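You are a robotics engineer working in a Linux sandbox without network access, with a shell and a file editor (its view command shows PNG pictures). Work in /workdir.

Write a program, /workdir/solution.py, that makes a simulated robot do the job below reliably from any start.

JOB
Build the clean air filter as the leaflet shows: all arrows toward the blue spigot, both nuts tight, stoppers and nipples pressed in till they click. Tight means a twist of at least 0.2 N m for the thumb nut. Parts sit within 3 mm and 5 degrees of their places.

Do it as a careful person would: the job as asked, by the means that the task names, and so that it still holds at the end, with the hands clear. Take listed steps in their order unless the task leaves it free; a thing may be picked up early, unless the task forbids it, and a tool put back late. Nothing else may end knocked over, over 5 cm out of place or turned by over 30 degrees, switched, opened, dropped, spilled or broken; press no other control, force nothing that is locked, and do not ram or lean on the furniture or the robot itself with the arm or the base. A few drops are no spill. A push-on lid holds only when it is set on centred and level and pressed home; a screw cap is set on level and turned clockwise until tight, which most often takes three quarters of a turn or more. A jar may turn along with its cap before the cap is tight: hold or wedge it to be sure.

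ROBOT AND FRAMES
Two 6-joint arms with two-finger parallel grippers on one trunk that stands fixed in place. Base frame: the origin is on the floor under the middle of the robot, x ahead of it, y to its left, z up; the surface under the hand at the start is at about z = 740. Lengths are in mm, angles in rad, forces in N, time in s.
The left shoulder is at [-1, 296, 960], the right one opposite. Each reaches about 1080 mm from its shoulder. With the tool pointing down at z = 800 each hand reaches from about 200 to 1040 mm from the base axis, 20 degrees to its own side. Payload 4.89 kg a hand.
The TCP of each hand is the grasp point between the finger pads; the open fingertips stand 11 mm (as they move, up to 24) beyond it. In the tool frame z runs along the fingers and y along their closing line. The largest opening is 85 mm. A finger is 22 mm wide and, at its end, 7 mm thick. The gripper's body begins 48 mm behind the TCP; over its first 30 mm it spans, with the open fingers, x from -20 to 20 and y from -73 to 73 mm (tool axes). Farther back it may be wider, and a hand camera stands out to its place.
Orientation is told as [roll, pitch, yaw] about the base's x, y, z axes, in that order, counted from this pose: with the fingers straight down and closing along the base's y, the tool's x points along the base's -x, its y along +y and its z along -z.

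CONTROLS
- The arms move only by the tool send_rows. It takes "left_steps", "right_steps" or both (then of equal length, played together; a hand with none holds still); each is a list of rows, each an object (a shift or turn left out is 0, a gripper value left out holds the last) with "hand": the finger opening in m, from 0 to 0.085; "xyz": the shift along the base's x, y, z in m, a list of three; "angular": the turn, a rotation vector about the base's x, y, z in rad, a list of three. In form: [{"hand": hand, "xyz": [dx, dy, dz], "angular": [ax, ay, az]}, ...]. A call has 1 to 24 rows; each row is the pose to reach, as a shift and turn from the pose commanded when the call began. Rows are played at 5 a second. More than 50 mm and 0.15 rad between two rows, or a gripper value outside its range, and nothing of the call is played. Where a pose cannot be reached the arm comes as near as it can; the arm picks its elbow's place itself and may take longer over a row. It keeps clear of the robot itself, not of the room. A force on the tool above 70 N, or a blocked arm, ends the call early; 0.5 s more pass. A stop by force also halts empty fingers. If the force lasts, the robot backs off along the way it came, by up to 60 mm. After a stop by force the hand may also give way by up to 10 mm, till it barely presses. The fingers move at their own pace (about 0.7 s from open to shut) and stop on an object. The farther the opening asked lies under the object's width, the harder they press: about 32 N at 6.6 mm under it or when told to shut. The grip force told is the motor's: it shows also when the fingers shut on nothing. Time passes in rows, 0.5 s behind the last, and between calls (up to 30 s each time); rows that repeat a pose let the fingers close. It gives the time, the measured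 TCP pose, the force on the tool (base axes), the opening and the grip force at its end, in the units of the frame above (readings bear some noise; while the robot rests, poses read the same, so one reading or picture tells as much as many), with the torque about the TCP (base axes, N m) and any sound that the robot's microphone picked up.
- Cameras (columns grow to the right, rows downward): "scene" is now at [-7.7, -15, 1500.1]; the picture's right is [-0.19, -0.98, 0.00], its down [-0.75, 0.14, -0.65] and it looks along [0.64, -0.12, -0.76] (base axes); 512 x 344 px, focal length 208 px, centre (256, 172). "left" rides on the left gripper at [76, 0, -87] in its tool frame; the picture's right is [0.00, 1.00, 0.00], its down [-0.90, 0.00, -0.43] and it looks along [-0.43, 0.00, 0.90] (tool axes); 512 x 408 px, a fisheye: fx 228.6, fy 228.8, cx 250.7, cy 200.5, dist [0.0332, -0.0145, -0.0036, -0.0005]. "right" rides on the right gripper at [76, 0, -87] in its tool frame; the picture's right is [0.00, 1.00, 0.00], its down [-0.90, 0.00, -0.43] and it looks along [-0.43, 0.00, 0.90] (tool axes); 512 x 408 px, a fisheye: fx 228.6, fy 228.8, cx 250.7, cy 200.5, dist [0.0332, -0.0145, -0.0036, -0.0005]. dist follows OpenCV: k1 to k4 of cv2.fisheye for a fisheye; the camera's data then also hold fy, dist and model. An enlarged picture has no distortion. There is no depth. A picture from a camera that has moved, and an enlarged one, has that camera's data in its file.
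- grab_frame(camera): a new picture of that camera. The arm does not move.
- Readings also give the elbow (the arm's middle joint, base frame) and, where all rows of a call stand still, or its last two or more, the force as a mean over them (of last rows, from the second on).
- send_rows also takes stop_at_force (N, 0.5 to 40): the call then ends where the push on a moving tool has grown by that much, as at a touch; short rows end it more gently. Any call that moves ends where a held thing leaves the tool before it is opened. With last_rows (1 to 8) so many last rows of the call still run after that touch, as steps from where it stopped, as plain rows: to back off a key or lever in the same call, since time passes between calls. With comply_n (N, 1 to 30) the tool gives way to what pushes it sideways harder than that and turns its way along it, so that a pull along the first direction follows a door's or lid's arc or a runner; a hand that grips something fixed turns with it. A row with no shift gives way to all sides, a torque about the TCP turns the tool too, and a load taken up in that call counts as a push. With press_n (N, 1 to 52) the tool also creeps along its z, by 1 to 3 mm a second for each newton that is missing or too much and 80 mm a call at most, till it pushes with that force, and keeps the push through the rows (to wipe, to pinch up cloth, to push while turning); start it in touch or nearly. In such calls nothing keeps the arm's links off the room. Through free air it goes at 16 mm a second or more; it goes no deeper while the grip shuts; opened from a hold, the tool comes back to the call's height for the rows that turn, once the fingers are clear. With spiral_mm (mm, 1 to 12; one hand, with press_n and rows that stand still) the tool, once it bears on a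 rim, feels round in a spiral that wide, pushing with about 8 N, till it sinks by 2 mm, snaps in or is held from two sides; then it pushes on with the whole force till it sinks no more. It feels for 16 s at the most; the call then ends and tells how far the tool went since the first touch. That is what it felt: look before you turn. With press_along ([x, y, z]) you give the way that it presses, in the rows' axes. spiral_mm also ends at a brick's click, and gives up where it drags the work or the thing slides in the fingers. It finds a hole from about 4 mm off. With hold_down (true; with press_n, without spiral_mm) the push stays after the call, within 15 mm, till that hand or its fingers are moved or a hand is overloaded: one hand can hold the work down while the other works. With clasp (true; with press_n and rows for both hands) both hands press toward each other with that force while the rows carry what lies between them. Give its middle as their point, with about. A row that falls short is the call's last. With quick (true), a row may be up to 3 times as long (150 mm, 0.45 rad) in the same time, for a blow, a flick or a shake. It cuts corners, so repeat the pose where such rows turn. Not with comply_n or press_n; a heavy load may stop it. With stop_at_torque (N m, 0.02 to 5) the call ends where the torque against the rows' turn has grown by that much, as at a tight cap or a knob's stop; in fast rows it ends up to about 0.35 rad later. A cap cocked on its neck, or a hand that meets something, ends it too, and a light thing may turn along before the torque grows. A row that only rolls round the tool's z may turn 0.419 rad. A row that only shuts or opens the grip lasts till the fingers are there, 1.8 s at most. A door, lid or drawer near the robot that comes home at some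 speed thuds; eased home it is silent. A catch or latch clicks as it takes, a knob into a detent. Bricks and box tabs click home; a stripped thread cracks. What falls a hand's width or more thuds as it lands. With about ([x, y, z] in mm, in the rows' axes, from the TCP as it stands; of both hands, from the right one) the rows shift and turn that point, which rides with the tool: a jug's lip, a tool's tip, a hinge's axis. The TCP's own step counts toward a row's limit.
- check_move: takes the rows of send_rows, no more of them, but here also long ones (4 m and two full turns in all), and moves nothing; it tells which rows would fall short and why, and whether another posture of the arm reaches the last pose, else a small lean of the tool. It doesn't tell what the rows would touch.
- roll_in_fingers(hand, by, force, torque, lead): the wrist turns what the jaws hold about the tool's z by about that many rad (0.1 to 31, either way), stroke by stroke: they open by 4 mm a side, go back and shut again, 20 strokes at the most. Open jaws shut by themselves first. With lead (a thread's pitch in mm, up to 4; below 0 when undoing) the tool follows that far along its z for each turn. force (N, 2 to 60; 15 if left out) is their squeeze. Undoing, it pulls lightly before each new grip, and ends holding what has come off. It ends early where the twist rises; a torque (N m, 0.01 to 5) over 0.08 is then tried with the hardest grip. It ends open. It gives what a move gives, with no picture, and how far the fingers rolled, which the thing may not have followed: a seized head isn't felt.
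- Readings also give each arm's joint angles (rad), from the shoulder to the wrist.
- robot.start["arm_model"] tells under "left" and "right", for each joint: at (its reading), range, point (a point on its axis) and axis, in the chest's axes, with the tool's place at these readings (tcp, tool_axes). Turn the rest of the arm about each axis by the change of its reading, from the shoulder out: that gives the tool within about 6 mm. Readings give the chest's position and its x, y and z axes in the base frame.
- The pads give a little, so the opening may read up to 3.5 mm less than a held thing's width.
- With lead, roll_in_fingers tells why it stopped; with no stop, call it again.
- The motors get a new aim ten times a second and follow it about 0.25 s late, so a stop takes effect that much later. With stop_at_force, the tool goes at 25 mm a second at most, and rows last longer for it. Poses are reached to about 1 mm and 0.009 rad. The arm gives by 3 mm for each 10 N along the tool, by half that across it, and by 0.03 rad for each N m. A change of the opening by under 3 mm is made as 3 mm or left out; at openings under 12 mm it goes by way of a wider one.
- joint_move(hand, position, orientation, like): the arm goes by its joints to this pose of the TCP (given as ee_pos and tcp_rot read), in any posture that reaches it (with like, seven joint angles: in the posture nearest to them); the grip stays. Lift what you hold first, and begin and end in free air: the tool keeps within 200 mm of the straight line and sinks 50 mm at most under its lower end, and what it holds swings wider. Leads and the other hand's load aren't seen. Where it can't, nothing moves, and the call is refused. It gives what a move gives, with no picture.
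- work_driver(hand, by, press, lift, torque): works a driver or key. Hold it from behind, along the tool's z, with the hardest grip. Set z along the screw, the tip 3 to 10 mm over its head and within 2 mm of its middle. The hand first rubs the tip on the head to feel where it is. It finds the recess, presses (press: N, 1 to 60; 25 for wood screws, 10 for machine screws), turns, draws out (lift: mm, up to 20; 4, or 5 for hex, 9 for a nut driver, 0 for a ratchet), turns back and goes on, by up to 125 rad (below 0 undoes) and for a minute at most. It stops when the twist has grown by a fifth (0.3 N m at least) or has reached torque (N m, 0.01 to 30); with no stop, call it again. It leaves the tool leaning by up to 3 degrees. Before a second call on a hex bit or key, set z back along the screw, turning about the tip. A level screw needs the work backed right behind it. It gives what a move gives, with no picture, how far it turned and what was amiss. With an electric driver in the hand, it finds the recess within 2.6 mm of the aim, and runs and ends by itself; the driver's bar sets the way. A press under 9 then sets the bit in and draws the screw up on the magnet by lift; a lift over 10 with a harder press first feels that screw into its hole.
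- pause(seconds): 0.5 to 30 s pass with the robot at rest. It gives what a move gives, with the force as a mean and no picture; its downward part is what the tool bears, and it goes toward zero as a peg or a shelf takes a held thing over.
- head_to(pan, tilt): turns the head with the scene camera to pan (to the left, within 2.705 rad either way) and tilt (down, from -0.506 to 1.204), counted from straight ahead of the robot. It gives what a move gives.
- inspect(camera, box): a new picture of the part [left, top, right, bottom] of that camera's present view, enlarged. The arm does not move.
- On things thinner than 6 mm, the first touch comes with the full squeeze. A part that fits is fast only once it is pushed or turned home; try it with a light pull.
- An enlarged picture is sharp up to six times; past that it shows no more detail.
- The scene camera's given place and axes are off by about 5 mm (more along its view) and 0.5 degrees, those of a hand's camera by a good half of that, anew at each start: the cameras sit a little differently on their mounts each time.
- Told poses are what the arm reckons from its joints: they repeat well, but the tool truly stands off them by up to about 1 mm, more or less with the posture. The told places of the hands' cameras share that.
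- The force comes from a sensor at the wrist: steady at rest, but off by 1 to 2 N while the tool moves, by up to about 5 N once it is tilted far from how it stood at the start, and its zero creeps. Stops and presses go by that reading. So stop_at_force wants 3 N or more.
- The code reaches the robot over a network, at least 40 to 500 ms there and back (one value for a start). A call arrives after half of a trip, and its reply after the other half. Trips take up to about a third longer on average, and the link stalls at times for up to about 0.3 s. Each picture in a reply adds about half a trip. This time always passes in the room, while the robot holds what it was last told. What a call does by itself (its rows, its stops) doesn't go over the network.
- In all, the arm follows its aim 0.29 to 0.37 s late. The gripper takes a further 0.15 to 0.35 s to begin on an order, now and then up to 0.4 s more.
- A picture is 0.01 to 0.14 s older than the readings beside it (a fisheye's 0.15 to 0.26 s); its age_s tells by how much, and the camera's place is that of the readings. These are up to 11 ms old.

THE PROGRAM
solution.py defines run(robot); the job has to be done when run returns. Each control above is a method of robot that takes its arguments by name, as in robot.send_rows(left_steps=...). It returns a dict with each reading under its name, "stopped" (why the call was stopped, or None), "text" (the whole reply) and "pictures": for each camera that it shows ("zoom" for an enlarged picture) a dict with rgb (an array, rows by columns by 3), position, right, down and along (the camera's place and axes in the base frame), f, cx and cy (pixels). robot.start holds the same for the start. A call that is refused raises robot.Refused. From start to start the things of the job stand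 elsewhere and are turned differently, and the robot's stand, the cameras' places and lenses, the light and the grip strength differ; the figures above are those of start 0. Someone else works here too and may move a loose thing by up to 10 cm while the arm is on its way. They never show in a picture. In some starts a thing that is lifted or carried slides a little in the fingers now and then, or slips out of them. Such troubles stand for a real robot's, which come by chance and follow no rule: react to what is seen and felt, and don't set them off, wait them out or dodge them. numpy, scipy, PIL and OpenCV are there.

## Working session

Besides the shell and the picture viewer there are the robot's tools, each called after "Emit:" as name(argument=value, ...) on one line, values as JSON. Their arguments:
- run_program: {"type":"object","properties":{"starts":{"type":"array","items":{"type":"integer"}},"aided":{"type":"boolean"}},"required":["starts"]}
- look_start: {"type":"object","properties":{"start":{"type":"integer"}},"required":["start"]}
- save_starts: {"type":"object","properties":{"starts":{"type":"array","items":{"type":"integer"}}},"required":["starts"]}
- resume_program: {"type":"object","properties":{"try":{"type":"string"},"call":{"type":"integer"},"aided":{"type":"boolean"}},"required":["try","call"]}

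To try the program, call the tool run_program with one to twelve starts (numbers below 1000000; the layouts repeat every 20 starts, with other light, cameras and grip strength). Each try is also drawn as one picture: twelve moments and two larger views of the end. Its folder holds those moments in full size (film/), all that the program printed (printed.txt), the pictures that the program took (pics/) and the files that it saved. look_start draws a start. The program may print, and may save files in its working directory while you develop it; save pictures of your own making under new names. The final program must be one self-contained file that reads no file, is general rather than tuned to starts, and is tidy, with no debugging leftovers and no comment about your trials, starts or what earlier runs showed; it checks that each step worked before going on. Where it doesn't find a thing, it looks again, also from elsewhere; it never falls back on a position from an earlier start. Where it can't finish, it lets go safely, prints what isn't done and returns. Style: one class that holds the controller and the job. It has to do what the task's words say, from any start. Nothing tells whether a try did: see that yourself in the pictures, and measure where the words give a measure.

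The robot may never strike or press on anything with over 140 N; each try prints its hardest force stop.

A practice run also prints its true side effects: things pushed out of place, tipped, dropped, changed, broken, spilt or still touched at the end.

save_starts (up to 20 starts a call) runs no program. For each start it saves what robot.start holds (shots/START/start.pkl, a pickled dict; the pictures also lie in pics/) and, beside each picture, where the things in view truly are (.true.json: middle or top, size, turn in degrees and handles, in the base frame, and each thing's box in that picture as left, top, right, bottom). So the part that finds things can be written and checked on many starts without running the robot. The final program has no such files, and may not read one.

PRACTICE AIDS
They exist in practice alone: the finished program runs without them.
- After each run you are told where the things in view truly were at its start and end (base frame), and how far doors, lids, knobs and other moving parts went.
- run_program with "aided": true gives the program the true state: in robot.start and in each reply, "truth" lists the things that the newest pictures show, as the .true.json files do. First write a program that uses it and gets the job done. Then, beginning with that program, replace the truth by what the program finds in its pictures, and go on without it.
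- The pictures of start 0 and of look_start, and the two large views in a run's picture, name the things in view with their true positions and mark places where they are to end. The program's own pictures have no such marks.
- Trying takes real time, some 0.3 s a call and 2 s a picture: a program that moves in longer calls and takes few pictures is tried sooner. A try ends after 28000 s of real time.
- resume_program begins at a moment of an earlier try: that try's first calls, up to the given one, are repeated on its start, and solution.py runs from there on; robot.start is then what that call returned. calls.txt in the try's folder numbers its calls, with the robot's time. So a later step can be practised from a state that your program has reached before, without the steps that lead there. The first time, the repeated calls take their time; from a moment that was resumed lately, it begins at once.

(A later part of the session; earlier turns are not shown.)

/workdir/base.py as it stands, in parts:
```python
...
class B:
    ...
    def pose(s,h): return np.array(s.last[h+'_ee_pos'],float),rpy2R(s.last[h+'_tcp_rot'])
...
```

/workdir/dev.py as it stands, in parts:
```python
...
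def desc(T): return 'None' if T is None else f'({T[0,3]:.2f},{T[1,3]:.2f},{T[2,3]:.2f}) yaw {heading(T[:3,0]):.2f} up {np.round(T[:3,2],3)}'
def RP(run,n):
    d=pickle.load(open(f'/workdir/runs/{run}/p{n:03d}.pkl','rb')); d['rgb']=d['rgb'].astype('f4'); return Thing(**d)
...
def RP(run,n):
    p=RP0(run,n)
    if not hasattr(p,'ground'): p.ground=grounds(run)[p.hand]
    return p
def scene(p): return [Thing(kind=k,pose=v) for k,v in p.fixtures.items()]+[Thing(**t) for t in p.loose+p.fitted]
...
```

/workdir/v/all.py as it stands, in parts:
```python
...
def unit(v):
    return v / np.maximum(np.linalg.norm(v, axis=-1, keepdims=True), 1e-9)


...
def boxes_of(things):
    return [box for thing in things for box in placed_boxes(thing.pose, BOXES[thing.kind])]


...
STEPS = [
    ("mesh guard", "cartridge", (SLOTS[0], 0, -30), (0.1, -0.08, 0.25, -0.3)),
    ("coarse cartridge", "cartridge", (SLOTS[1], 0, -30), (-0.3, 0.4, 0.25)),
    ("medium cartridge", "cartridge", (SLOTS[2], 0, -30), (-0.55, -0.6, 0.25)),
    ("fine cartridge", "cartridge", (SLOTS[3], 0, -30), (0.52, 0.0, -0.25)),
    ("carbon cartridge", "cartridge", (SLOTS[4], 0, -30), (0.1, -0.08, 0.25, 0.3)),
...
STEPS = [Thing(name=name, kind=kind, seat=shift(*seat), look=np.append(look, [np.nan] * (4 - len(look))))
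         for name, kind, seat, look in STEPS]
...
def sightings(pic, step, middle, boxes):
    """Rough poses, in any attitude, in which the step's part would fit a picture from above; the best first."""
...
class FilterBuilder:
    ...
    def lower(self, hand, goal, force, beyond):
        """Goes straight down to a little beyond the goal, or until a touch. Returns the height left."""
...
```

```bash
cd /workdir && cat src/40_find.py
```

```text
# ---------------------------------------------------------------- finding things

def find_fixtures(pics):
    """The poses of the table, the leaflet, the housing and the block, or None if one of them is in doubt."""
    found = {"table": locate(pics, EDGES["table"], (700, -100), 850, TABLE_Z, 5.0, np.arange(-12, 12.5))}
    table = found["table"][0]
    if table is None:
        return None
    for kind, height in (("housing", 68), ("block", 16)):
        found[kind] = locate(pics, EDGES[kind], table[:2, 3] - (100, 0), 380, TABLE_Z + height, 2.5, np.arange(0, 180, 2))
    steps = [(x, y, 0, 0, 0, a) for x, y, a in product(range(-90, 91, 9), range(-135, 136, 9), range(-12, 13, 3))]
    leaflet, _ = best_of(pics[-2:], EDGES["leaflet"], table @ shift(130, 0, 4) @ turn(Y, 29), steps, 2.0)
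    found["leaflet"] = fit(pics, EDGES["leaflet"], leaflet, reach=8)
    if min(score for _, score in found.values()) < 0.45:
        return None
    poses = {kind: pose for kind, (pose, _) in found.items()}
    return {**poses, "housing": red_to_blue(pics, "housing", poses["housing"])}


def red_to_blue(pics, kind, pose):
    """The pose of the housing or the cover, turned round if need be so that its red and blue marks fit."""
    def agreement(guess):
        marks = apply(guess, RED_AND_BLUE[kind])
        return sum(colours_at(pic, marks) @ [1, 0, -1] @ ([1, -1] * in_view(pic, marks)) for pic in pics)

    return max((pose, pose @ turn(Z, 180)), key=agreement)


def fit_mount(pics, edges, poses):
    """Fits the error of a camera's mount together with the poses of the flat marks that its pictures show."""
    error, score = np.eye(4), 0.0
    for reach in (6.0, 2.0):
        boxes = [placed_boxes(poses[0], BOXES["housing"]) if i else [] for i in range(len(poses))]
        seen = [(pic, i, visible_edges(pic, edges[i], pose, boxes[i])) for pic in pics for i, pose in enumerate(poses)]
        seen = [view for view in seen if len(view[2]) > 15]
        if len(seen) < 4:
            return error, poses, 0.0

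        def draw(x, seen=seen, error=error, poses=poses):
            mount = nudged(error, x[:6])
            return [draw_edges(Thing(**{**vars(pic), "pose": pic.pose @ mount}), rows, nudged(poses[i], x[6 + 6 * i:12 + 6 * i]))
                    for pic, i, rows in seen]

        x, score = adjust([view[0] for view in seen], draw, [3, 3, 4, 0.4, 0.4, 0.4] + [5, 5, 0.1, 0, 0, 2] * len(poses), reach)
        error, poses = nudged(error, x[:6]), [nudged(pose, x[6 + 6 * i:12 + 6 * i]) for i, pose in enumerate(poses)]
    return error, poses, score


def table_colour(pic, table, boxes):
    """The log colour of the bare table in a picture."""
    ground = apply(table, [(x, y, 0) for x, y in product(range(-335, 340, 12), range(-485, 490, 12))])
    ground = ground[in_view(pic, ground, boxes)]
    return np.median(np.log(colours_at(pic, ground) + 2), 0) if len(ground) else np.full(3, np.nan)


def silhouette(pic, kind, pose):
    """The log colours of the pixels inside a turned part's outline, and of those just around it."""
    mask = np.zeros(pic.rgb.shape[:2], np.uint8)
    rings = [apply(pose, circle(r, z, 2)[:, :3]) for z, r in PROFILES[kind]]
    for pair in zip(rings, rings[1:]):
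        cv2.fillConvexPoly(mask, cv2.convexHull(np.rint(project(pic, np.vstack(pair))).astype(np.int32)), 1)
    scale = pic.focal[0] / distance(pic.pose, pose)
    inside, outside = (cv2.distanceTransform(m, cv2.DIST_L2, 3) / scale for m in (mask, 1 - mask))
    return np.log(pic.rgb[inside > 1.2] + 2), np.log(pic.rgb[(outside > 1.2) & (outside < 4)] + 2)


def facing(pic, pose, points, normal):
    """How squarely the camera looks at points on a part's face: 1 from straight ahead, 0 from the side."""
    return unit(apply(inv(pose), pic.pose[:3, 3]) - np.mean(points, 0)) @ normal


def reads_as(pic, pose, word):
    """How well the label on a cartridge's top matches a word, from -1 to 1."""
    ink = cv2.putText(np.zeros((60, 200), np.uint8), word, (5, 40), cv2.FONT_HERSHEY_DUPLEX, 1, 255, 4)
    left, top, width, height = cv2.boundingRect(ink)
    rows = round(4 * LETTER_HEIGHTS[word])
    ink = cv2.resize(ink[top:top + height, left:left + width], (100, rows), interpolation=cv2.INTER_AREA)
    ink = np.pad(ink, (((34 - rows) // 2,) * 2, (2, 2))).astype(np.float32)
    xs, ys = np.meshgrid(np.arange(-5, 5, 0.25), np.arange(-3.2, 24.8, 0.25), indexing="ij")
    label = np.log(colours_at(pic, apply(pose, np.stack([xs, ys, 0 * xs + 30], -1))).sum(-1) + 6)
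    ink, label = (cv2.GaussianBlur(image, (0, 0), 1.5) - cv2.GaussianBlur(image, (0, 0), 10) for image in (ink, label))
    return cv2.matchTemplate(label, ink, cv2.TM_CCOEFF_NORMED).max()


def contrast(inside, around):
    """How well two sets of colours can be told apart, from 0 to 1."""
    one, other = np.median(inside, 0), np.median(around, 0)
    shares = [(np.abs(colours - one).sum(1) < np.abs(colours - other).sum(1)).mean() for colours in (inside, around)]
    return shares[0] - shares[1]


def look_of(pic, kind, pose):
    """How a part looks, as in STEPS, and how well its colour fills its outline (0 to 1)."""
    if kind == "cartridge":
        face = np.array([(x, y, 30) for x in (-6.3, 6.3) for y in (-24, -21, -9, -5, 0, 5, 10, 15, 20, 25)])
        arrow = [(x, -15.2, 30) for x in (-3, 0, 2)]
        on_top = facing(pic, pose, face, Z) > 0.3
        if not on_top:
            sides = [(apply(turn(X, a), face - (a != 180) * 2.5 * Z), apply(turn(X, a), Z)) for a in (90, 180, 270)]
            face = max(sides, key=lambda side: facing(pic, pose, *side))[0]
        colour, ink = (np.median(np.log(colours_at(pic, apply(pose, points)) + 2), 0) for points in (face, arrow))
        marks, fill = (np.nan, np.nan), 1.0
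        if on_top:
            marks = np.clip(ink[1] - colour[1], -0.25, 0.25), 0.6 * (reads_as(pic, pose, "CARBON") - reads_as(pic, pose, "MESH"))
            fill = float(abs(marks[0]) > 0.2)
    else:
        inside, around = silhouette(pic, kind, pose)
        if min(len(inside), len(around)) < 10:
            return np.zeros(4), 0.0
        colour, other = np.median(inside, 0), np.median(around, 0)
        fill = max(contrast(inside, around), contrast(tint_of(inside), tint_of(around)))
        marks = 0.25 * (colour[1] - other[1]), np.nan
    return np.array([*tint_of(colour - pic.ground), *marks]), fill


def tint_of(colours):
    return colours[..., [0, 2]] - colours[..., [1]]


def unlikeness(look, step):
    """How far a look is from a step's. Glare pales strong colours, so their strength counts less than their hue."""
    seen, meant = (np.r_[tint[:2] / np.hypot(1, np.linalg.norm(tint[:2]) / 1.2), tint[2:]] for tint in (look, step.look))
    return np.linalg.norm(np.nan_to_num(seen - meant))


def middle_of(part):
    return apply(part.pose, MIDDLES[part.kind])


def recognised(pic, kind, pose, score):
    """The part at the pose, or None if the picture shows no such colours there."""
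    look, fill = look_of(pic, kind, pose)
    if fill > 0.55 and min(unlikeness(look, step) for step in STEPS if step.kind == kind) < 0.45:
        return Thing(kind=kind, pose=pose, look=look, score=score)
    return None


def turned_edges(edges, attitude, height):
    """The edges that a part in that attitude shows to a camera that high above it."""
    rows = edges(apply(inv(attitude), height * Z))
    return np.hstack([apply(attitude, rows[:, :3]), rows[:, 3:] @ attitude[:3, :3].T])


def find_parts(pic, middle, radius, boxes):
    """The small parts that rest on the table around the middle in their usual way."""
    parts = []
    for kind, height, yaw_step in (("cartridge", 60, 6), ("nut", 15, 360), ("stopper", 8, 10), ("nipple", 8, 8)):
        rest = RESTS[kind]
        rows = turned_edges(EDGES[kind], rest, 2000)
        plane = plane_edges([pic], middle, radius, TABLE_Z + height, 1.0, boxes)
        for guess, _ in match(plane, rows[rows[:, 2] > height - 4], range(0, 360, yaw_step), 10):
            pose = shift(z=-height) @ guess @ rest
            for start in [pose, pose @ OVERTURNED[kind]] if kind in PROFILES else [pose]:
                pose, score = fit([pic], EDGES[kind], start, reach=1.5, boxes=boxes)
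                if score > 0.54 and in_view(pic, apply(pose, part_points(kind)), boxes).mean() > 0.75:
                    parts.append(recognised(pic, kind, levelled(kind, pose), score))
    return distinct(filter(None, parts))


def has_gone(pic, part, boxes):
    """Whether a picture shows a part's place well, but not the part."""
    shown = in_view(pic, apply(part.pose, part_points(part.kind)), boxes).mean() > 0.9
    return shown and fit([pic], EDGES[part.kind], part.pose, boxes=boxes)[1] < 0.45


def distinct(parts):
    """Of parts that would overlap, only the one that was seen best."""
    kept = []
    for part in sorted(parts, key=lambda p: -p.score - (p.kind in ("cartridge", "cover"))):
        if not overlaps(part, kept):
            kept.append(part)
    return kept


def overlaps(part, others):
    return any(box_distances(middle_of(part)[None], boxes_of([other])).min() < 4 for other in others)


def levelled(kind, pose):
    """The pose without the slight tilt of a measurement; a round part is also spun till its y axis is level."""
    centred = pose @ shift(*MIDDLES[kind])
    if kind in PROFILES:
        centred = centred @ twist(Z * np.arctan2(-pose[2, 1], -pose[2, 0]))
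    steepest = centred[:3, np.abs(centred[2, :3]).argmax()]
    if abs(steepest[2]) > 0.9975:
        centred = swung(centred, steepest * np.sign(steepest[2]), Z)
    return centred @ inv(shift(*MIDDLES[kind]))


def right_way_round(pics, pose, boxes):
    """Of the four poses in which a cartridge fills the same space, the one that its arrow speaks for."""
    arrow = polyline(ARROW, 30, 0.7)

    def evidence(guess):
        views = [(pic, visible_edges(pic, lambda eye: arrow, guess, boxes), facing(pic, guess, arrow[:, :3], Z)) for pic in pics]
        return sum(square * (edge_response(pic, *draw_edges(pic, rows, guess), 2.0) - 0.25).sum()
                   for pic, rows, square in views if square > 0.2 and len(rows))

    return max((pose, *(pose @ turn(axis, 180) for axis in (X, Y, Z))), key=evidence)


# ---------------------------------------------------------------- finding a part that has fallen

OUTLINES = {**EDGES, "cartridge": frame_edges}


@lru_cache(None)
def surface(kind):
    return np.vstack([circle(r, z, 4)[:, :3] for z, r in PROFILES[kind]]) if kind in PROFILES else part_points(kind)


def screens(things):
    """The boxes that may hide a part: not the table under it, and not the clear cover."""
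    return boxes_of(thing for thing in things if thing.kind not in ("table", "cover"))


def novelty(pic, grid, boxes, step):
    """Weights for the edges on a grid: low where known things show, unless the step's colour shows there."""
    eye = pic.pose[:3, 3]
    known = hidden(eye + (grid - eye) * (TABLE_Z + 1 - eye[2]) / (grid[..., 2:] - eye[2]), eye, swollen(boxes, 2.5))
    tint = tint_of(cv2.GaussianBlur(np.log(colours_at(pic, grid) + 8), (0, 0), 0.7) - pic.ground)
    own = np.linalg.norm(tint - step.look[:2], axis=-1) + 0.1 < np.linalg.norm(tint - (0.05, -0.05), axis=-1)
    return np.where(known & ~cv2.dilate(own.astype(np.uint8), np.ones((5, 5))).astype(bool), 0.4, 1.0)


def sightings(pic, step, middle, boxes):
    """Rough poses, in any attitude, in which the step's part would fit a picture from above; the best first."""
    if step.kind in PROFILES:
        sides, res, heights = [turn(X, a) for a in range(0, 181, 15)], 1.0, (12, 80)
    else:
        sides = [turn(X, a) @ turn(Z, b) for a in range(0, 91, 15) for b in np.arange(0, 180, 15 / np.sin(np.radians(a + 1)))]
        res, heights = 2.0, (12, 45, 85)
    found, eye = [], pic.pose[:3, 3]
    for height in heights:
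        plane = plane_edges([pic], middle, 180, TABLE_Z + height, res)
        plane.field *= novelty(pic, plane.grid, boxes, step)
        for side in sides:
            side = side @ inv(shift(*MIDDLES[step.kind]))
            rows = turned_edges(OUTLINES[step.kind], side, 330)
            rows[:, :2] *= 330 / (330 - rows[:, 2:3])
            weight = np.sum(rows[:, 3:5] ** 2) ** -0.7 * len(rows)
            found += [(score * weight, swung(guess, Z, eye - guess[:3, 3]) @ side)
                      for guess, score in match(plane, rows, range(0, 360, 12), 4)]
    return [pose for _, pose in sorted(found, key=lambda f: -f[0])[:400]]


def refit(pics, kind, pose, boxes, reach, spread=4.0):
    """Like fit, with all six freedoms but above the table; a part that is mostly hidden scores less."""
    pose, score = fit(pics, OUTLINES[kind], pose, np.repeat([spread, 1.5 * spread], 3), reach, boxes=boxes)
    if (sunk := TABLE_Z - apply(pose, surface(kind))[:, 2].min()) > 2.5:
        pose, score = fit(pics, OUTLINES[kind], shift(z=sunk) @ pose, (spread, spread, 0.3, 2, 2, spread), reach, boxes=boxes)
    seen = np.mean([in_view(pic, apply(pose, part_points(kind)), swollen(boxes, -3)).mean() for pic in pics])
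    return pose, score * min(1.0, 0.55 + seen)


def polish(pics, kind, pose, boxes):
    """Refits a pose from starting points all around it, for as long as its score grows."""
    hops = [shift(*size * axis) for size in (3.5, -3.5) for axis in (X, Y, Z)]
    hops += [turn(axis, size) for size in (10, -10) for axis in (X, Y, Z)[:2 if kind in PROFILES else 3]]
    best = refit(pics, kind, pose, boxes, 2.0)
    for _ in range(4):
        last, best = best, max(best, *(refit(pics, kind, best[0] @ hop, boxes, 2.0) for hop in hops), key=lambda f: f[1])
        if best[1] < last[1] + 0.02:
            break
    return best


def find_fallen(pics, step, middle, things):
    """Likely poses of the step's part, in any attitude and on anything. The first picture is from above."""
    kind, boxes, opaque = step.kind, boxes_of(things), screens(things)
    rough = []
    for pose in sightings(pics[0], step, middle, boxes):
        ray = unit(pics[0].pose[:3, 3] - pose[:3, 3])
        span = 40 if kind in PROFILES else 24
        pose, support = best_of(pics, OUTLINES[kind], pose, [(*ray * d, 0, 0, 0) for d in range(-span, span + 1, 3)], 3.0, boxes=opaque)
        if -12 < box_distances(apply(pose, part_points(kind)), boxes).min() < 15:
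            rough.append((pose, support))
    fits = [refit(pics, kind, pose, opaque, 4.0) for pose, _ in sorted(rough, key=lambda r: -r[1])[:50]]
    if kind in PROFILES:
        fits = [(pose, score) for pose, score in fits if any(recognised(pic, kind, pose, score) for pic in pics[:2])]
    known = [thing for thing in things if thing.kind in RESTS]
    parts = [Thing(kind=kind, pose=pose, score=score) for pose, score in fits if score > 0.35]
    parts = [identify(pics, part, things) for part in distinct(part for part in parts if not overlaps(part, known))[:4]]
    return [part for part in parts if part and not overlaps(part, known)]


def attitudes(kind, pose):
    """The pose, and others about the same middle that a part might be mistaken in."""
    if kind not in PROFILES:
        rests = product(range(0, 180, 12), (RESTS[kind], *HALFWAY_RESTS[kind][1:3]))
        return [pose, pose @ turn(X, 90), *(shift(*pose[:2, 3], TABLE_Z) @ turn(Z, yaw) @ rest for yaw, rest in rests)]
    sides = [turn(Z, yaw) @ turn(Y, tilt) for tilt in (45, 90, 135) for yaw in range(0, 360, 36)] + [turn(Y, 0), turn(Y, 180)]
    middle = shift(*apply(pose, MIDDLES[kind]))
    return [pose, pose @ OVERTURNED[kind], *(middle @ side @ inv(shift(*MIDDLES[kind])) for side in sides)]


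def rests_on(kind, pose, boxes):
    """Whether a part at the pose touches one of the boxes without sinking into any."""
    return -4 < box_distances(apply(pose, surface(kind)), boxes).min() < 6


def identify(pics, part, things):
    """The part near a rough pose, as several pictures show it; None if there is none that rests on something."""
    kind, boxes, opaque = part.kind, boxes_of(things), screens(things)

    def likeliest(fits, count):
        ranked = sorted(fits, key=lambda f: -f[1] - 0.08 * (np.abs(levelled(kind, f[0])[2, :3]).max() > 0.999))
        return [pose for pose, _ in ranked if rests_on(kind, pose, boxes)][:count]

    steps = [(*step, 0, 0, 0) for step in product(np.arange(-7.5, 8, 2.5), repeat=3)]
    starts = [best_of(pics, OUTLINES[kind], start, steps, 3.0, boxes=opaque)[0] for start in attitudes(kind, part.pose)]
    fits = [refit(pics, kind, start, opaque, 3.0) for start in (part.pose, *starts)]
    for pose in likeliest([polish(pics, kind, pose, opaque) for pose in likeliest(fits, 3)], 1):
        score = np.mean(sorted(refit([pic], kind, pose, opaque, 1.0, 0.7)[1] for pic in pics)[-3:])
        pose = levelled(kind, right_way_round(pics, pose, opaque) if kind == "cartridge" else pose)
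        points = apply(pose, part_points(kind))
        views = sorted(pics, key=lambda pic: -in_view(pic, points, swollen(opaque, -3)).mean() - 0.3 * facing(pic, pose, [Z], Z))
        if score > 0.6:
            return next(filter(None, (recognised(pic, kind, pose, score) for pic in views[:2])), None)
    return None


def cover_at(pose):
    return Thing(kind="cover", pose=pose, look=np.zeros(4), score=1.0)


def find_leaning_cover(pics, middle):
    """The cover, face up and maybe leaning on something, or None. The first picture is from above."""
    rows = cover_edges()
    inner, spread, fits = rows[np.abs(rows[:, 0] - 15) < 100], (4, 4, 4, 5, 5, 3), []
    for height in (15, 45, 75):
        plane = plane_edges(pics[:1], middle, 150, TABLE_Z + height, 1.5)
        for guess, _ in match(plane, inner[inner[:, 2] == 0], range(0, 360, 3), 3):
            ray = unit(apply(inv(guess), pics[0].pose[:3, 3]))
            steps = [(*ray * d, a, b, 0) for d, a, b in product(range(-24, 25, 4), range(-32, 33, 8), range(-24, 25, 4))]
            pose, _ = best_of(pics, lambda eye: inner, guess, steps, 3.0, guess[:3, :3])
            pose, _ = fit(pics, lambda eye: inner, pose, spread, 4.0)
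            fits.append(fit(pics, cover_edges, pose, spread, 3.0))
    pose, score = max(fits, key=lambda f: f[1], default=(None, 0.0))
    return cover_at(pose) if score > 0.55 else None
```

```bash
cd /workdir && cat t23.py t39.py; grep -v "^   #" runs/019_start801/log.txt | sed -n 5,60p | cut -c1-200
```

```text
from dev import *
import sys
ims=[]
def crop(p,c,items=(),half=70,k=2):
    im=overlay(p,list(items),k); uv=(project(p,np.array(c,float))*k).astype(int)
    im=np.pad(im,((half*k,half*k),(half*k,half*k),(0,0)))
    return im[uv[1]:uv[1]+2*half*k,uv[0]:uv[0]+2*half*k]
if __name__=='__main__':
  for a in sys.argv[1:]:
    run,ns=a.split(':')
    for n in ns.split(','):
        p=RP(run,int(n)); im=overlay(p,[],1); im=cv2.resize(im,(380,380*im.shape[0]//im.shape[1]),interpolation=cv2.INTER_AREA); cv2.putText(im,run[-3:]+':'+n,(3,14),0,.5,(255,255,0)); ims.append(im)
  sheet(ims,4)
# find_fallen on recorded searches
from dev import *
import sys,ast
part=int(sys.argv[1]); kinds=sys.argv[2].split(','); i=0
for g in sys.argv[3:]:
  for f in sorted(glob.glob(f'runs/{g}_*/log.txt')):
    run=f.split('/')[1]; L=open(f).read().split('\n'); seen=0
    for j,l in enumerate(L):
        m=re.match(r'LOOKFALLEN \[(\d+)\] \[(.*?)\] (\[.*\])',l)
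        if not m: continue
        n=int(m.group(1)); pt=np.array([float(x) for x in m.group(2).split()])
        for name in ast.literal_eval(m.group(3)):
            st=[s for s in STEPS if s.name==name][0]
            if st.kind not in kinds: continue
            seen+=1
            if seen>4: continue
            i+=1
            if i%2!=part: continue
            pics=[]
            for k in range(n,n+4):
                try: p=RP(run,k)
                except Exception: break
                if p.radius!=130 or np.linalg.norm(p.point[:2]-pt[:2])>1: break
                pics.append(p)
            if len(pics)<2: continue
            was=[]
            for l2 in L[j+1:]:
                if l2.startswith(('LOOKF','SURVEY')): break
                mm=re.search(r' (fallen|examine) (\w+) ([\d.]+) .*\(([-\d]+).\d,([-\d]+).\d,(\d+).\d\)',l2)
                if mm and mm.group(2)==st.kind: was.append(f'{mm.group(1)[0]}{mm.group(3)}@{mm.group(4)},{mm.group(5)},{mm.group(6)}')
            t=time.time(); r=find_fallen(pics,st,pt,scene(pics[0]))
            print(run[:3]+run[-4:],n,name[:6],'was',*was,'NOW',*[f'{x.score:.2f}@{x.pose[0,3]:.0f},{x.pose[1,3]:.0f},{x.pose[2,3]:.0f}' for x in r],f'{time.time()-t:.0f}s',flush=True)
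block (592.5,-80.0,756.0) yaw 90.2 up [0. 0. 1.]
leaflet (849.2,-173.0,744.0) yaw 3.1 up [0.48 0.03 0.88]
SURVEY BEGIN [14] lost_at None ['mesh guard', 'coarse cartridge', 'medium cartridge', 'fine cartridge', 'carbon cartridge', 'absolute cartridge', 'safety cartridge', 'flow straightener', 'cover', 'thu
  [15] #31 t73 relocate cover 0.81 d [0. 0. 0.] r [0. 0. 0.] (505.5,-96.8,748.0) yaw -90.8 up [0. 0. 1.]
SURVEY t 122.9 [23] cover 505,-97 1.00; mesh gu 632,-330 0.88; fine ca 784,70 0.88; safety  574,-516 0.86; flow st 805,224 0.85; medium  717,-344 0.83; coarse  462,251 0.81; carbon  748,-444 0.78; abs
PLAN mesh guard at [ 632.11 -329.6   770.  ] up [0. 0. 1.] right w16.0 o30.0 tilt 0>0 cam low cost 4.2 direct 0.1s #48
  [24] #51 t134 confirm cartridge fill 1.00 [ 0.11 -0.06  0.25 -0.33] 0.83 d [-0.47  0.65  0.  ] r [ 0.    0.   -0.55] 
  [24] #56 t144 grasp cartridge 16.00 d [-0.24  0.24  0.6 ] r [-0.31  0.01 -0.32] 
INJECT cartridge row 10/19 tool (689.5,-4.8,907.9) yaw 177.3 up [-0. -0. -1.]
TROUBLE [25] #60 t152.8 mesh guard: the held thing left the tool (injected); tool (689.5,-4.8,907.9) yaw 177.3 up [-0. -0. -1.] w 0.0
  [26] #63 t159 seat housing 0.71 d [ 0.56 -0.03  0.  ] r [0.   0.   0.11] 
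  [27] #64 t159 seated cartridge fill 1.00 unl 0.58 0.30 d [ 0.77 -1.88 -0.  ] r [ 0.    0.   -0.08] 
SURVEY BEGIN [27] lost_at [689.5  -4.7 938. ] ['mesh guard']
LOOKFALLEN [29] [689.5  -4.7 740. ] ['mesh guard']
LOOKFALLEN [57] [755.44  38.13 740.  ] ['mesh guard']
LOOKFALLEN [61] [640.58 -82.   740.  ] ['mesh guard']
LOOKFALLEN [65] [640.33 128.   740.  ] ['mesh guard']
LOOKFALLEN [69] [525.44  37.86 740.  ] ['mesh guard']
LOOKFALLEN [73] [845.58 -81.76 740.  ] ['mesh guard']
LOOKFALLEN [77] [845.33 128.24 740.  ] ['mesh guard']
LOOKFALLEN [81] [ 755.73 -201.87  740.  ] ['mesh guard']
  [84] #200 t768 fallen cartridge 0.68 d [ 846.9  -266.85  798.18] r [-172.53   -5.77  -32.13] (846.9,-266.9,798.2) yaw 3.1 up [ 0.36  0.09 -0.93]
  [88] #209 t819 examine cartridge 0.00 d [0. 0. 0.] r [0. 0. 0.] (846.9,-266.9,798.2) yaw 3.1 up [ 0.36  0.09 -0.93]
LOOKFALLEN [89] [475.58 -82.2  740.  ] ['mesh guard']
LOOKFALLEN [93] [475.33 127.8  740.  ] ['mesh guard']
  [96] #229 t910 fallen cartridge 0.67 d [405.58  55.73 784.41] r [  -6.26 -158.25  -49.33] (405.6,55.7,784.4) yaw -179.9 up [-0.21  0.57 -0.8 ]
  [100] #238 t960 examine cartridge 0.00 d [0. 0. 0.] r [0. 0. 0.] (405.6,55.7,784.4) yaw -179.9 up [-0.21  0.57 -0.8 ]
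  [100] #238 t960 fallen cartridge 0.68 d [404.77 113.6  781.37] r [   7.79 -154.57   61.08] (404.8,113.6,781.4) yaw 180.0 up [-0.18 -0.68 -0.71]
  [104] #247 t996 examine cartridge 0.00 d [0. 0. 0.] r [0. 0. 0.] (404.8,113.6,781.4) yaw 180.0 up [-0.18 -0.68 -0.71]
LOOKFALLEN [105] [ 525.73 -202.14  740.  ] ['mesh guard']
LOOKFALLEN [109] [755.15 278.13 740.  ] ['mesh guard']
LOOKFALLEN [113] [ 640.83 -292.    740.  ] ['mesh guard']
LOOKFALLEN [117] [ 845.83 -291.76  740.  ] ['mesh guard']
LOOKFALLEN [121] [525.15 277.86 740.  ] ['mesh guard']
  [124] #295 t1241 fallen cartridge 0.68 d [411.04 210.17 780.07] r [   7.06 -153.17   32.89] (411.0,210.2,780.1) yaw -179.9 up [-0.37 -0.41 -0.83]
  [128] #304 t1293 examine cartridge 0.00 d [0. 0. 0.] r [0. 0. 0.] (411.0,210.2,780.1) yaw -179.9 up [-0.37 -0.41 -0.83]
LOOKFALLEN [129] [640.08 338.   740.  ] ['mesh guard']
LOOKFALLEN [133] [ 475.83 -292.2   740.  ] ['mesh guard']
LOOKFALLEN [137] [845.08 338.24 740.  ] ['mesh guard']
LOOKFALLEN [141] [955.15 278.37 740.  ] ['mesh guard']
LOOKFALLEN [143] [475.08 337.8  740.  ] ['mesh guard']
LOOKFALLEN [147] [ 756.01 -441.86  740.  ] ['mesh guard']
LOOKFALLEN [150] [ 526.01 -442.14  740.  ] ['mesh guard']
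LOOKFALLEN [153] [ 641.09 -502.    740.  ] ['mesh guard']
LOOKFALLEN [156] [ 956.01 -441.63  740.  ] ['mesh guard']
  [157] #369 t1670 fallen cartridge 0.68 d [1056.86 -471.11  771.76] r [146.64 -11.98  64.61] (1056.9,-471.1,771.8) yaw 0.1 up [ 0.69 -0.36 -0.63]
  [157] #369 t1670 examine cartridge 0.00 d [0. 0. 0.] r [0. 0. 0.] (1056.9,-471.1,771.8) yaw 0.1 up [ 0.69 -0.36 -0.63]
LOOKFALLEN [158] [ 846.09 -501.76  740.  ] ['mesh guard']
LOOKFALLEN [160] [ 476.09 -502.2   740.  ] ['mesh guard']
SURVEY t 1750.0 [162] cover 505,-97 1.00; flow st 806,223 0.91; coarse  462,252 0.91; medium  717,-343 0.90; carbon  748,-444 0.90; fine ca 784,70 0.88; safety  574,-516 0.86; absolut 599,152 0.80; th
END t 1786.8 fitted 0 cpu 925.955884537
```

```bash
cd /workdir && cat src/30_vision.py
```

```text
# ---------------------------------------------------------------- pictures

def project(pic, points):
    """The pixels at which points of the base frame show in a picture."""
    c = (points - pic.pose[:3, 3]) @ pic.pose[:3, :3]
    if pic.dist is None:
        scale = 1 / np.maximum(c[..., 2], 1.0)
    else:
        r = np.maximum(np.hypot(c[..., 0], c[..., 1]), 1e-9)
        theta = np.minimum(np.arctan2(r, c[..., 2]), 1.4)
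        scale = theta * np.polyval([*pic.dist[::-1], 1], theta ** 2) / r
    return c[..., :2] * scale[..., None] * pic.focal + pic.centre


def in_view(pic, points, boxes=()):
    """Which points fall inside the picture and are hidden neither by the hand nor by the boxes."""
    uv, eye = project(pic, points), pic.pose[:3, 3]
    inside = ((uv > 3) & (uv < np.array(pic.rgb.shape[1::-1]) - 4)).all(-1)
    inside &= unit(points - eye) @ pic.pose[:3, 2] > 0.48
    return inside & ~hidden(points, eye, [*pic.hand_boxes, *boxes])


def sample(image, uv):
    flat = uv.reshape(-1, 2).astype(np.float32)
    rows = np.resize(flat, (len(flat) // 1024 + 1, 1024, 2))
    values = cv2.remap(image, rows, None, cv2.INTER_LINEAR)
    return values.reshape(-1, *image.shape[2:])[:len(flat)].reshape(*uv.shape[:-1], *image.shape[2:])


def colours_at(pic, points):
    return sample(pic.rgb, project(pic, points))


def edge_field(rgb, blur):
    """For each pixel the strength (0 to 1) of a sharp edge, as a vector at twice the angle of its normal."""
    smooth = cv2.GaussianBlur(rgb, (0, 0), blur)
    gx, gy = cv2.Scharr(smooth, -1, 1, 0, scale=1 / 32), cv2.Scharr(smooth, -1, 0, 1, scale=1 / 32)
    doubled = np.stack([(gx * gx - gy * gy).sum(-1), 2 * (gx * gy).sum(-1)], -1)
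    power = np.linalg.norm(doubled, axis=-1) + 1e-6
    strength = np.sqrt(power)
    noise = 2.5 * np.median(strength[smooth.sum(-1) > 20]) + 0.2
    window = np.ones((2 * round(1.5 * blur) + 1,) * 2, np.uint8)
    wide = np.ones((2 * round(4 * blur) + 1,) * 2, np.uint8)
    ridge = strength - cv2.morphologyEx(strength, cv2.MORPH_OPEN, wide)
    peak = cv2.GaussianBlur(cv2.dilate(ridge, window), (0, 0), blur)
    return doubled * (ridge / (peak + noise) / power)[..., None]


def edge_response(pic, uv, normals, blur=1.0):
    if blur not in pic.fields:
        pic.fields[blur] = edge_field(pic.rgb, blur)
    field = sample(pic.fields[blur], uv)
    nx, ny = normals[..., 0], normals[..., 1]
    return field[..., 0] * (nx * nx - ny * ny) + field[..., 1] * 2 * nx * ny


def visible_edges(pic, edges, pose, boxes=()):
    rows = edges(apply(inv(pose), pic.pose[:3, 3]))
    return rows[in_view(pic, apply(pose, rows[:, :3]), boxes)]


def draw_edges(pic, rows, poses):
    """Pixels and normals of model edges, for one pose or a stack of poses."""
    turned = np.swapaxes(poses[..., :3, :3], -1, -2)
    points = rows[:, :3] @ turned + poses[..., None, :3, 3]
    uv = project(pic, points)
    along = unit(project(pic, points + 0.2 * rows[:, 3:] @ turned) - uv)
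    return uv, along[..., ::-1] * [1, -1]


def nearest_edges(pic, uv, normals, reach):
    """For each point, the offset along its normal to the most likely edge, and that edge's strength."""
    offsets = np.arange(-np.ceil(2 * reach) - 1, np.ceil(2 * reach) + 1.5)
    response = edge_response(pic, uv[:, None] + offsets[:, None] * normals[:, None], normals[:, None])
    left, mid, right = response[:, :-2], response[:, 1:-1], response[:, 2:]
    peaks = np.where((mid >= left) & (mid > right), np.maximum(mid, 0), 0)
    i, k = np.arange(len(uv)), (peaks * np.exp(-0.5 * (offsets[1:-1] / reach) ** 2)).argmax(1)
    bend = np.minimum(left[i, k] - 2 * mid[i, k] + right[i, k], -1e-6)
    return offsets[1:-1][k] + np.clip(0.5 * (left[i, k] - right[i, k]) / bend, -1, 1), peaks[i, k]


def adjust(pics, draw, spread, reach):
    """Finds the parameters that lay draw(parameters) on the pictures' edges; spread is their prior deviation.

    Returns them and the share of the drawn edges that the pictures confirm.
    """
    spread = np.asarray(spread, float)
    free, x = np.flatnonzero(spread), np.zeros(len(spread))
    for reach in np.geomspace(max(reach, 1.5), 1.5, 7):
        drawn = draw(x)
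        uv, normals = (np.vstack(column) for column in zip(*drawn))
        found = [nearest_edges(pic, *d, reach) for pic, d in zip(pics, drawn)]
        offset, strength = (np.concatenate(column) for column in zip(*found))
        moved = [np.vstack([d[0] for d in draw(x + 0.01 * np.eye(len(x))[i])]) for i in free]
        slope = np.stack([((m - uv) * normals).sum(1) / 0.01 for m in moved], 1)
        step, prior = np.zeros(len(free)), spread[free] ** -2.0
        for _ in range(6):
            weight = 0.3 * strength ** 2 / (1 + ((offset - slope @ step) / reach) ** 2) ** 2
            step = np.linalg.solve(slope.T * weight @ slope + np.diag(prior), slope.T @ (weight * offset) - prior * x[free])
        x[free] += step
    return x, float(np.mean(np.minimum(strength / 0.4, 1) * np.exp(-0.5 * ((offset - slope @ step) / 1.3) ** 2)))


FLAT = (10, 10, 0, 0, 0, 10)


def fit(pics, edges, pose, spread=FLAT, reach=2.0, axes=np.eye(3), boxes=()):
    """Refines a pose that is right to about reach mm. Returns it and its score from 0 to 1."""
    seen = [(pic, visible_edges(pic, edges, pose, boxes)) for pic in pics]
    seen = [(pic, rows) for pic, rows in seen if len(rows) > 15]
    if not seen:
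        return pose, 0.0
    pixels = max(reach * pic.focal[0] / distance(pic.pose, pose) for pic, _ in seen)
    step, score = adjust([pic for pic, _ in seen],
                         lambda x: [draw_edges(pic, rows, nudged(pose, x, axes)) for pic, rows in seen], spread, pixels)
    return nudged(pose, step, axes), score


def best_of(pics, edges, pose, steps, blur, axes=np.eye(3), boxes=()):
    """Of the poses that the steps lead to, the one whose edges the pictures show best, and how well."""
    poses = np.array([nudged(pose, np.array(step, float), axes) for step in steps])
    total, count = np.zeros(len(poses)), 50 * len(pics)
    for pic in pics:
        rows = visible_edges(pic, edges, pose, boxes)
        if len(rows):
            rows = rows[::len(rows) // 150 + 1]
            total, count = total + edge_response(pic, *draw_edges(pic, rows, poses), blur).sum(1), count + len(rows)
    return poses[total.argmax()], total.max() / count


def track(pics, edges, pose, limits, axes=np.eye(3), boxes=()):
    """Like fit, for a pose that may be off by up to the limits. Where these are wide, a grid is searched first."""
    lines = [np.linspace(-limit, limit, 2 * round(limit / step) + 1) if limit > 4 else [0]
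             for limit, step in zip(limits, (1.5, 1.5, 1.5, 4, 4, 4))]
    guess, _ = best_of(pics, edges, pose, list(product(*lines)), 2.0, axes, boxes)
    near, far = (fit(pics, edges, start, np.divide(limits, 3), 1.5, axes, boxes) for start in (pose, guess))
    return far if far[1] > near[1] + 0.05 else near


def plane_grid(middle, radius, z, res):
    steps = np.arange(-radius, radius, res)
    ys, xs = np.meshgrid(steps, steps, indexing="ij")
    return np.stack([middle[0] + xs, middle[1] + ys, 0 * xs + z], -1)


def plane_edges(pics, middle, radius, z, res, boxes=()):
    """The edges that the pictures show on the level plane at z, as complex numbers on a grid."""
    grid = plane_grid(middle, radius, z, res)
    field, views = np.zeros(grid.shape[:2], np.complex64), np.zeros(grid.shape[:2], np.float32)
    for pic in pics:
        coarse = in_view(pic, grid[2::4, 2::4], boxes).astype(np.uint8)
        seen = cv2.erode(cv2.resize(coarse, grid.shape[:2], interpolation=cv2.INTER_NEAREST), np.ones((3, 3)))
        if seen.sum() > 100:
            pixel = abs(pic.pose[2, 3] - z) / pic.focal[0]
            image = sample(cv2.GaussianBlur(pic.rgb, (0, 0), max(0.4 * res / pixel, 0.3)), project(pic, grid))
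            field += edge_field(image, 1.0) @ [1, 1j] * seen
            views += seen
    return Thing(grid=grid, res=res, field=field / np.maximum(views, 1))


def match(plane, rows, yaws, count):
    """Searches a plane for a flat edge pattern. Returns up to count poses with their scores, the best first."""
    side, res = len(plane.grid), plane.res
    size = fft.next_fast_len(side + int(np.abs(rows[:, :2]).max() * 1.2 / res))
    spectrum = fft.fft2(plane.field, (size, size))
    best, best_yaw = np.zeros((side, side), np.float32), np.zeros((side, side))
    for yaw in yaws:
        spin = np.exp(1j * np.radians(yaw))
        where, along = (rows[:, 0] + 1j * rows[:, 1]) * spin / res, (rows[:, 3] + 1j * rows[:, 4]) * spin
        pattern = np.zeros((size, size), np.complex64)
        np.add.at(pattern, (np.rint(where.imag).astype(int), np.rint(where.real).astype(int)), -along ** 2 / len(rows))
        score = fft.ifft2(spectrum * fft.fft2(pattern).conj()).real[:side, :side]
        best_yaw[score > best] = yaw
        best = np.maximum(best, score)
    peaks = np.argwhere((best == cv2.dilate(best, np.ones((2 * round(5 / res) + 1,) * 2))) & (best > 0.1))
    peaks = sorted(map(tuple, peaks), key=lambda peak: -best[peak])[:count]
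    return [(shift(*plane.grid[peak]) @ turn(Z, best_yaw[peak]), best[peak]) for peak in peaks]


def picture_of(shot, mount=np.eye(4), tool=None, opening=85):
    """A camera's picture, with the camera's pose corrected by the error of its mount."""
    pose = shift(*shot["position"])
    pose[:3, :3] = Rotation.from_matrix(np.stack([shot["right"], shot["down"], shot["along"]], 1)).as_matrix()
    hand = [] if tool is None else placed_boxes(tool, finger_boxes(opening) + PALM_BOXES)
    dist = shot.get("dist")
    return Thing(rgb=shot["rgb"].astype(np.float32), pose=pose @ mount, dist=dist, fields={},
                 focal=np.array([shot["f"], shot.get("fy", shot["f"])]),
                 centre=np.array([shot["cx"], shot["cy"]]) - (0.5 if dist is None else 0.7),
                 hand_boxes=swollen(hand, 0.8))


def locate(pics, edges, middle, radius, z, res, yaws):
    """The pose and the score of the best fit of a level, flat edge model anywhere around the middle."""
    rows = edges(500 * Z)
    guesses = match(plane_edges(pics, middle, radius, z, res), rows[rows[:, 2] == 0], yaws, 4)
    return max((fit(pics, edges, guess, reach=2.5 * res) for guess, _ in guesses), key=lambda f: f[1], default=(None, 0.0))
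```

```bash
cd /workdir && grep -v "^   #" runs/019_start810/log.txt | grep -n "" | sed -n '/INJECT/,$p' | cut -c1-190 | grep -v "LOOKFALLEN" | head -40; python t23.py 019_start801:29,30,31,32,81,82,83,84
```

```text
27:INJECT cartridge row 16/26 tool (664.3,-73.7,906.5) yaw -24.9 up [ 0. -0. -1.]
28:TROUBLE [33] #97 t205.0 medium cartridge: the held thing left the tool (injected); tool (664.3,-73.7,906.5) yaw -24.9 up [ 0. -0. -1.] w 0.0
29:  [34] #100 t210 seat housing 0.89 d [ 0.32 -0.5   0.  ] r [ 0.    0.   -0.03] 
30:  [35] #101 t210 seated cartridge fill 1.00 unl 0.87 0.32 d [ 0.29 -1.1   0.07] r [ 0.    0.   -0.04] 
31:SURVEY BEGIN [35] lost_at [664.  -73.2 936.2] ['medium cartridge']
33:  [40] #114 t244 fallen cartridge 0.89 d [709.74 -66.9  751.9 ] r [-116.24    1.79  135.7 ] (709.7,-66.9,751.9) yaw 178.4 up [-0.99  0.03  0.15]
34:  [44] #124 t298 examine cartridge 0.87 d [-0.02  0.41  0.29] r [ 0.31  0.8  -0.15] (709.7,-66.5,752.2) yaw 176.5 up [-0.98  0.03  0.17]
35:  [44] #124 t298 fallen cartridge 0.89 d [709.74 -66.9  751.9 ] r [-116.24    1.79  135.7 ] (709.7,-66.9,751.9) yaw 178.4 up [-0.99  0.03  0.15]
36:  [44] #124 t298 fallen cartridge 0.89 d [709.75 -66.91 751.88] r [ 1.49 98.9  -1.32] (709.8,-66.9,751.9) yaw 178.4 up [ 0.99 -0.03 -0.15]
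37:SURVEY t 297.8 [44] cover 430,-118 1.00; flow st 455,181 0.90; safety  632,-473 0.86; carbon  768,-266 0.80; fine ca 548,184 0.77; absolut 736,5 0.72; stopper 536,-262 0.90; thumb n 761,-
38:  [48] #133 t325 examine cartridge 0.88 d [-0.02 -0.05  0.06] r [ 0.01 -0.39  0.07] (709.7,-66.5,752.3) yaw 176.4 up [-0.99  0.03  0.16]
39:PLAN medium cartridge at [709.69 -66.54 752.25] up [-0.99  0.03  0.16] left w55.0 o62.0 tilt 0>9 cam low cost 9.3 relay [685.16 240.36 748.  ] 0.7s #133
40:  [49] #135 t341 confirm cartridge fill 0.00 [ 0.12 -0.04 -0.07 -0.11] 0.84 d [-0.42 -0.09  0.  ] r [ 0.   -0.    0.19] 
41:TROUBLE [50] #136 t340.6 medium cartridge: another part was taken for it; tool (709.7,-66.4,836.0) yaw 178.3 up [ 0.    0.01 -1.  ] w 62.3
42:  [51] #139 t345 seat housing 0.82 d [0.08 1.   0.  ] r [0.  0.  0.1] 
43:  [52] #140 t345 seated cartridge fill 1.00 unl 0.90 0.32 d [-0.28 -1.54  0.11] r [ 0.    0.   -0.02] 
44:SURVEY BEGIN [52] lost_at None ['medium cartridge']
46:  [81] #202 t507 fallen cartridge 0.75 d [561.5  -75.2  773.66] r [165.27  -4.2   42.16] (561.5,-75.2,773.7) yaw -0.5 up [ 0.47 -0.17 -0.86]
47:  [85] #212 t562 examine cartridge 0.00 d [0. 0. 0.] r [0. 0. 0.] (561.5,-75.2,773.7) yaw -0.5 up [ 0.47 -0.17 -0.86]
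48:  [85] #212 t562 fallen cartridge 0.77 d [557.4  -55.35 781.31] r [-171.2    -0.55  -43.83] (557.4,-55.3,781.3) yaw -0.5 up [ 0.48  0.06 -0.88]
49:  [89] #221 t588 examine cartridge 0.00 d [0. 0. 0.] r [0. 0. 0.] (557.4,-55.3,781.3) yaw -0.5 up [ 0.48  0.06 -0.88]
50:  [89] #221 t588 fallen cartridge 0.69 d [ 559.93 -104.02  775.59] r [-160.1    -4.47  -41.79] (559.9,-104.0,775.6) yaw -0.8 up [ 0.47  0.26 -0.84]
51:  [93] #230 t615 examine cartridge 0.00 d [0. 0. 0.] r [0. 0. 0.] (559.9,-104.0,775.6) yaw -0.8 up [ 0.47  0.26 -0.84]
76:SURVEY t 1767.7 [181] cover 430,-118 1.00; ?cartri 550,184 0.90; flow st 455,181 0.90; safety  633,-473 0.89; fine ca 709,-67 0.88; carbon  768,-266 0.87; absolut 735,6 0.81; stopper 536,
77:END t 1804.7 fitted 2 cpu 999.022813881
```

View /workdir/v/a.png

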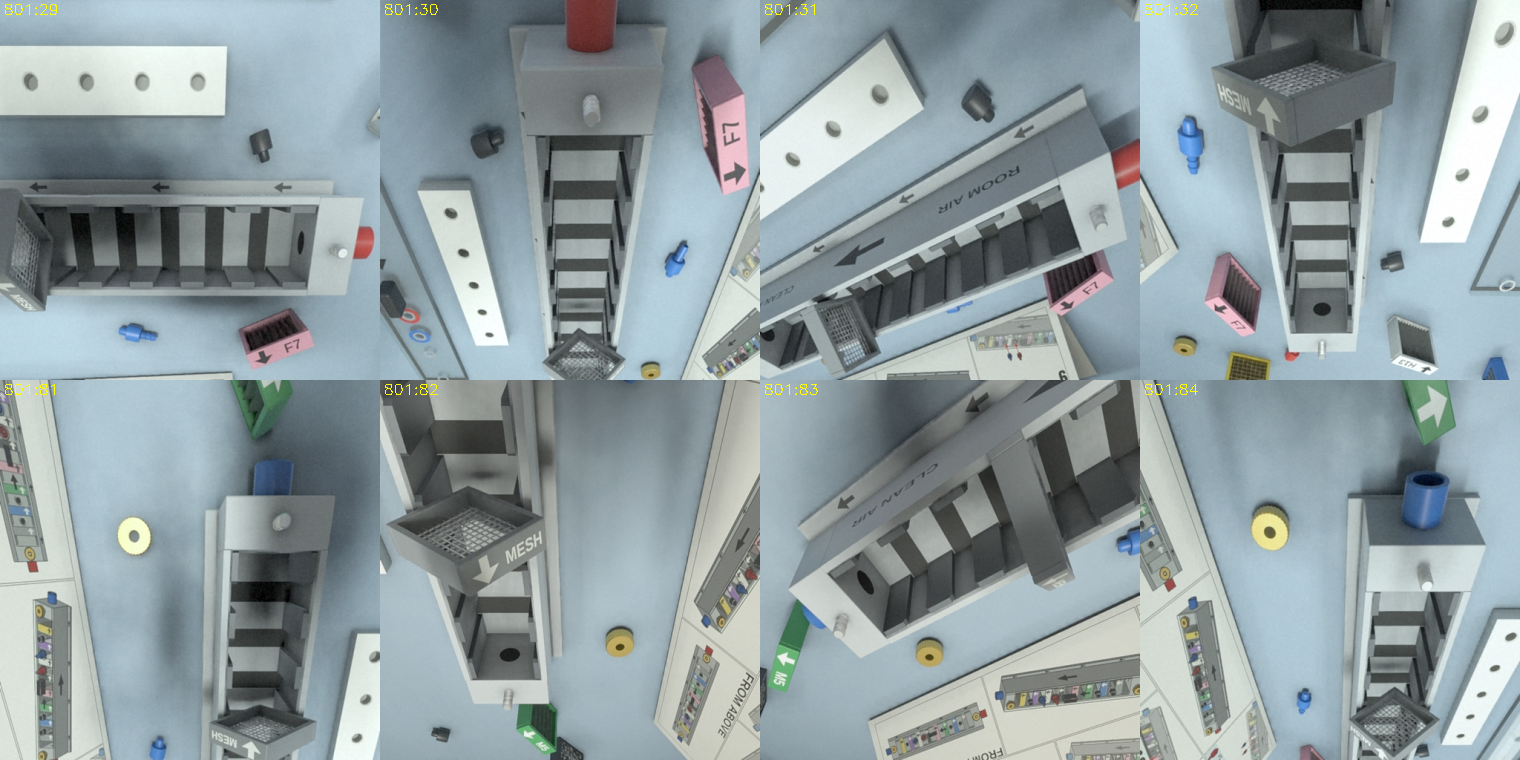

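```bash
cd /workdir && python t23.py 019_start801:61,62,63,64 019_start810:41,42,45,49 && cat > t44.py <<'E'
from dev import *
run='019_start801'
pics=[RP(run,k) for k in range(61,65)]
st=STEPS[0]; things=scene(pics[0]); boxes=boxes_of(things)
print(desc(pics[0].fixtures['housing']))
t=time.time(); S=sightings(pics[0],st,pics[0].point,boxes); print(time.time()-t)
tr=np.array([701,-119,825.])
eye=pics[0].pose[:3,3]
for i,s in enumerate(S):
    a=np.degrees(np.arccos(unit(s[:3,3]-eye)@unit(tr-eye)))
    if a<2: print(i,round(a,2),desc(s))
print([t for t in pics[0].truth if 'mesh' in str(t).lower()][:1])
E
python t44.py
```

```text
(700.78,-79.61,808.12) yaw -89.77 up [0. 0. 1.]
3.6800644397735596
19 1.81 (710.58,-114.00,752.00) yaw -102.78 up [ 0.97 -0.1   0.21]
20 1.81 (710.58,-114.00,752.00) yaw -102.79 up [-0.97  0.1  -0.21]
[{'name': 'mesh guard', 'centre': [701.0, -119.0, 825.0], 'size': [16.0, 55.0, 60.0], 'yaw': -89.0, 'tilt': 49, 'foot_top_z': [784.0, 865.0]}]
```

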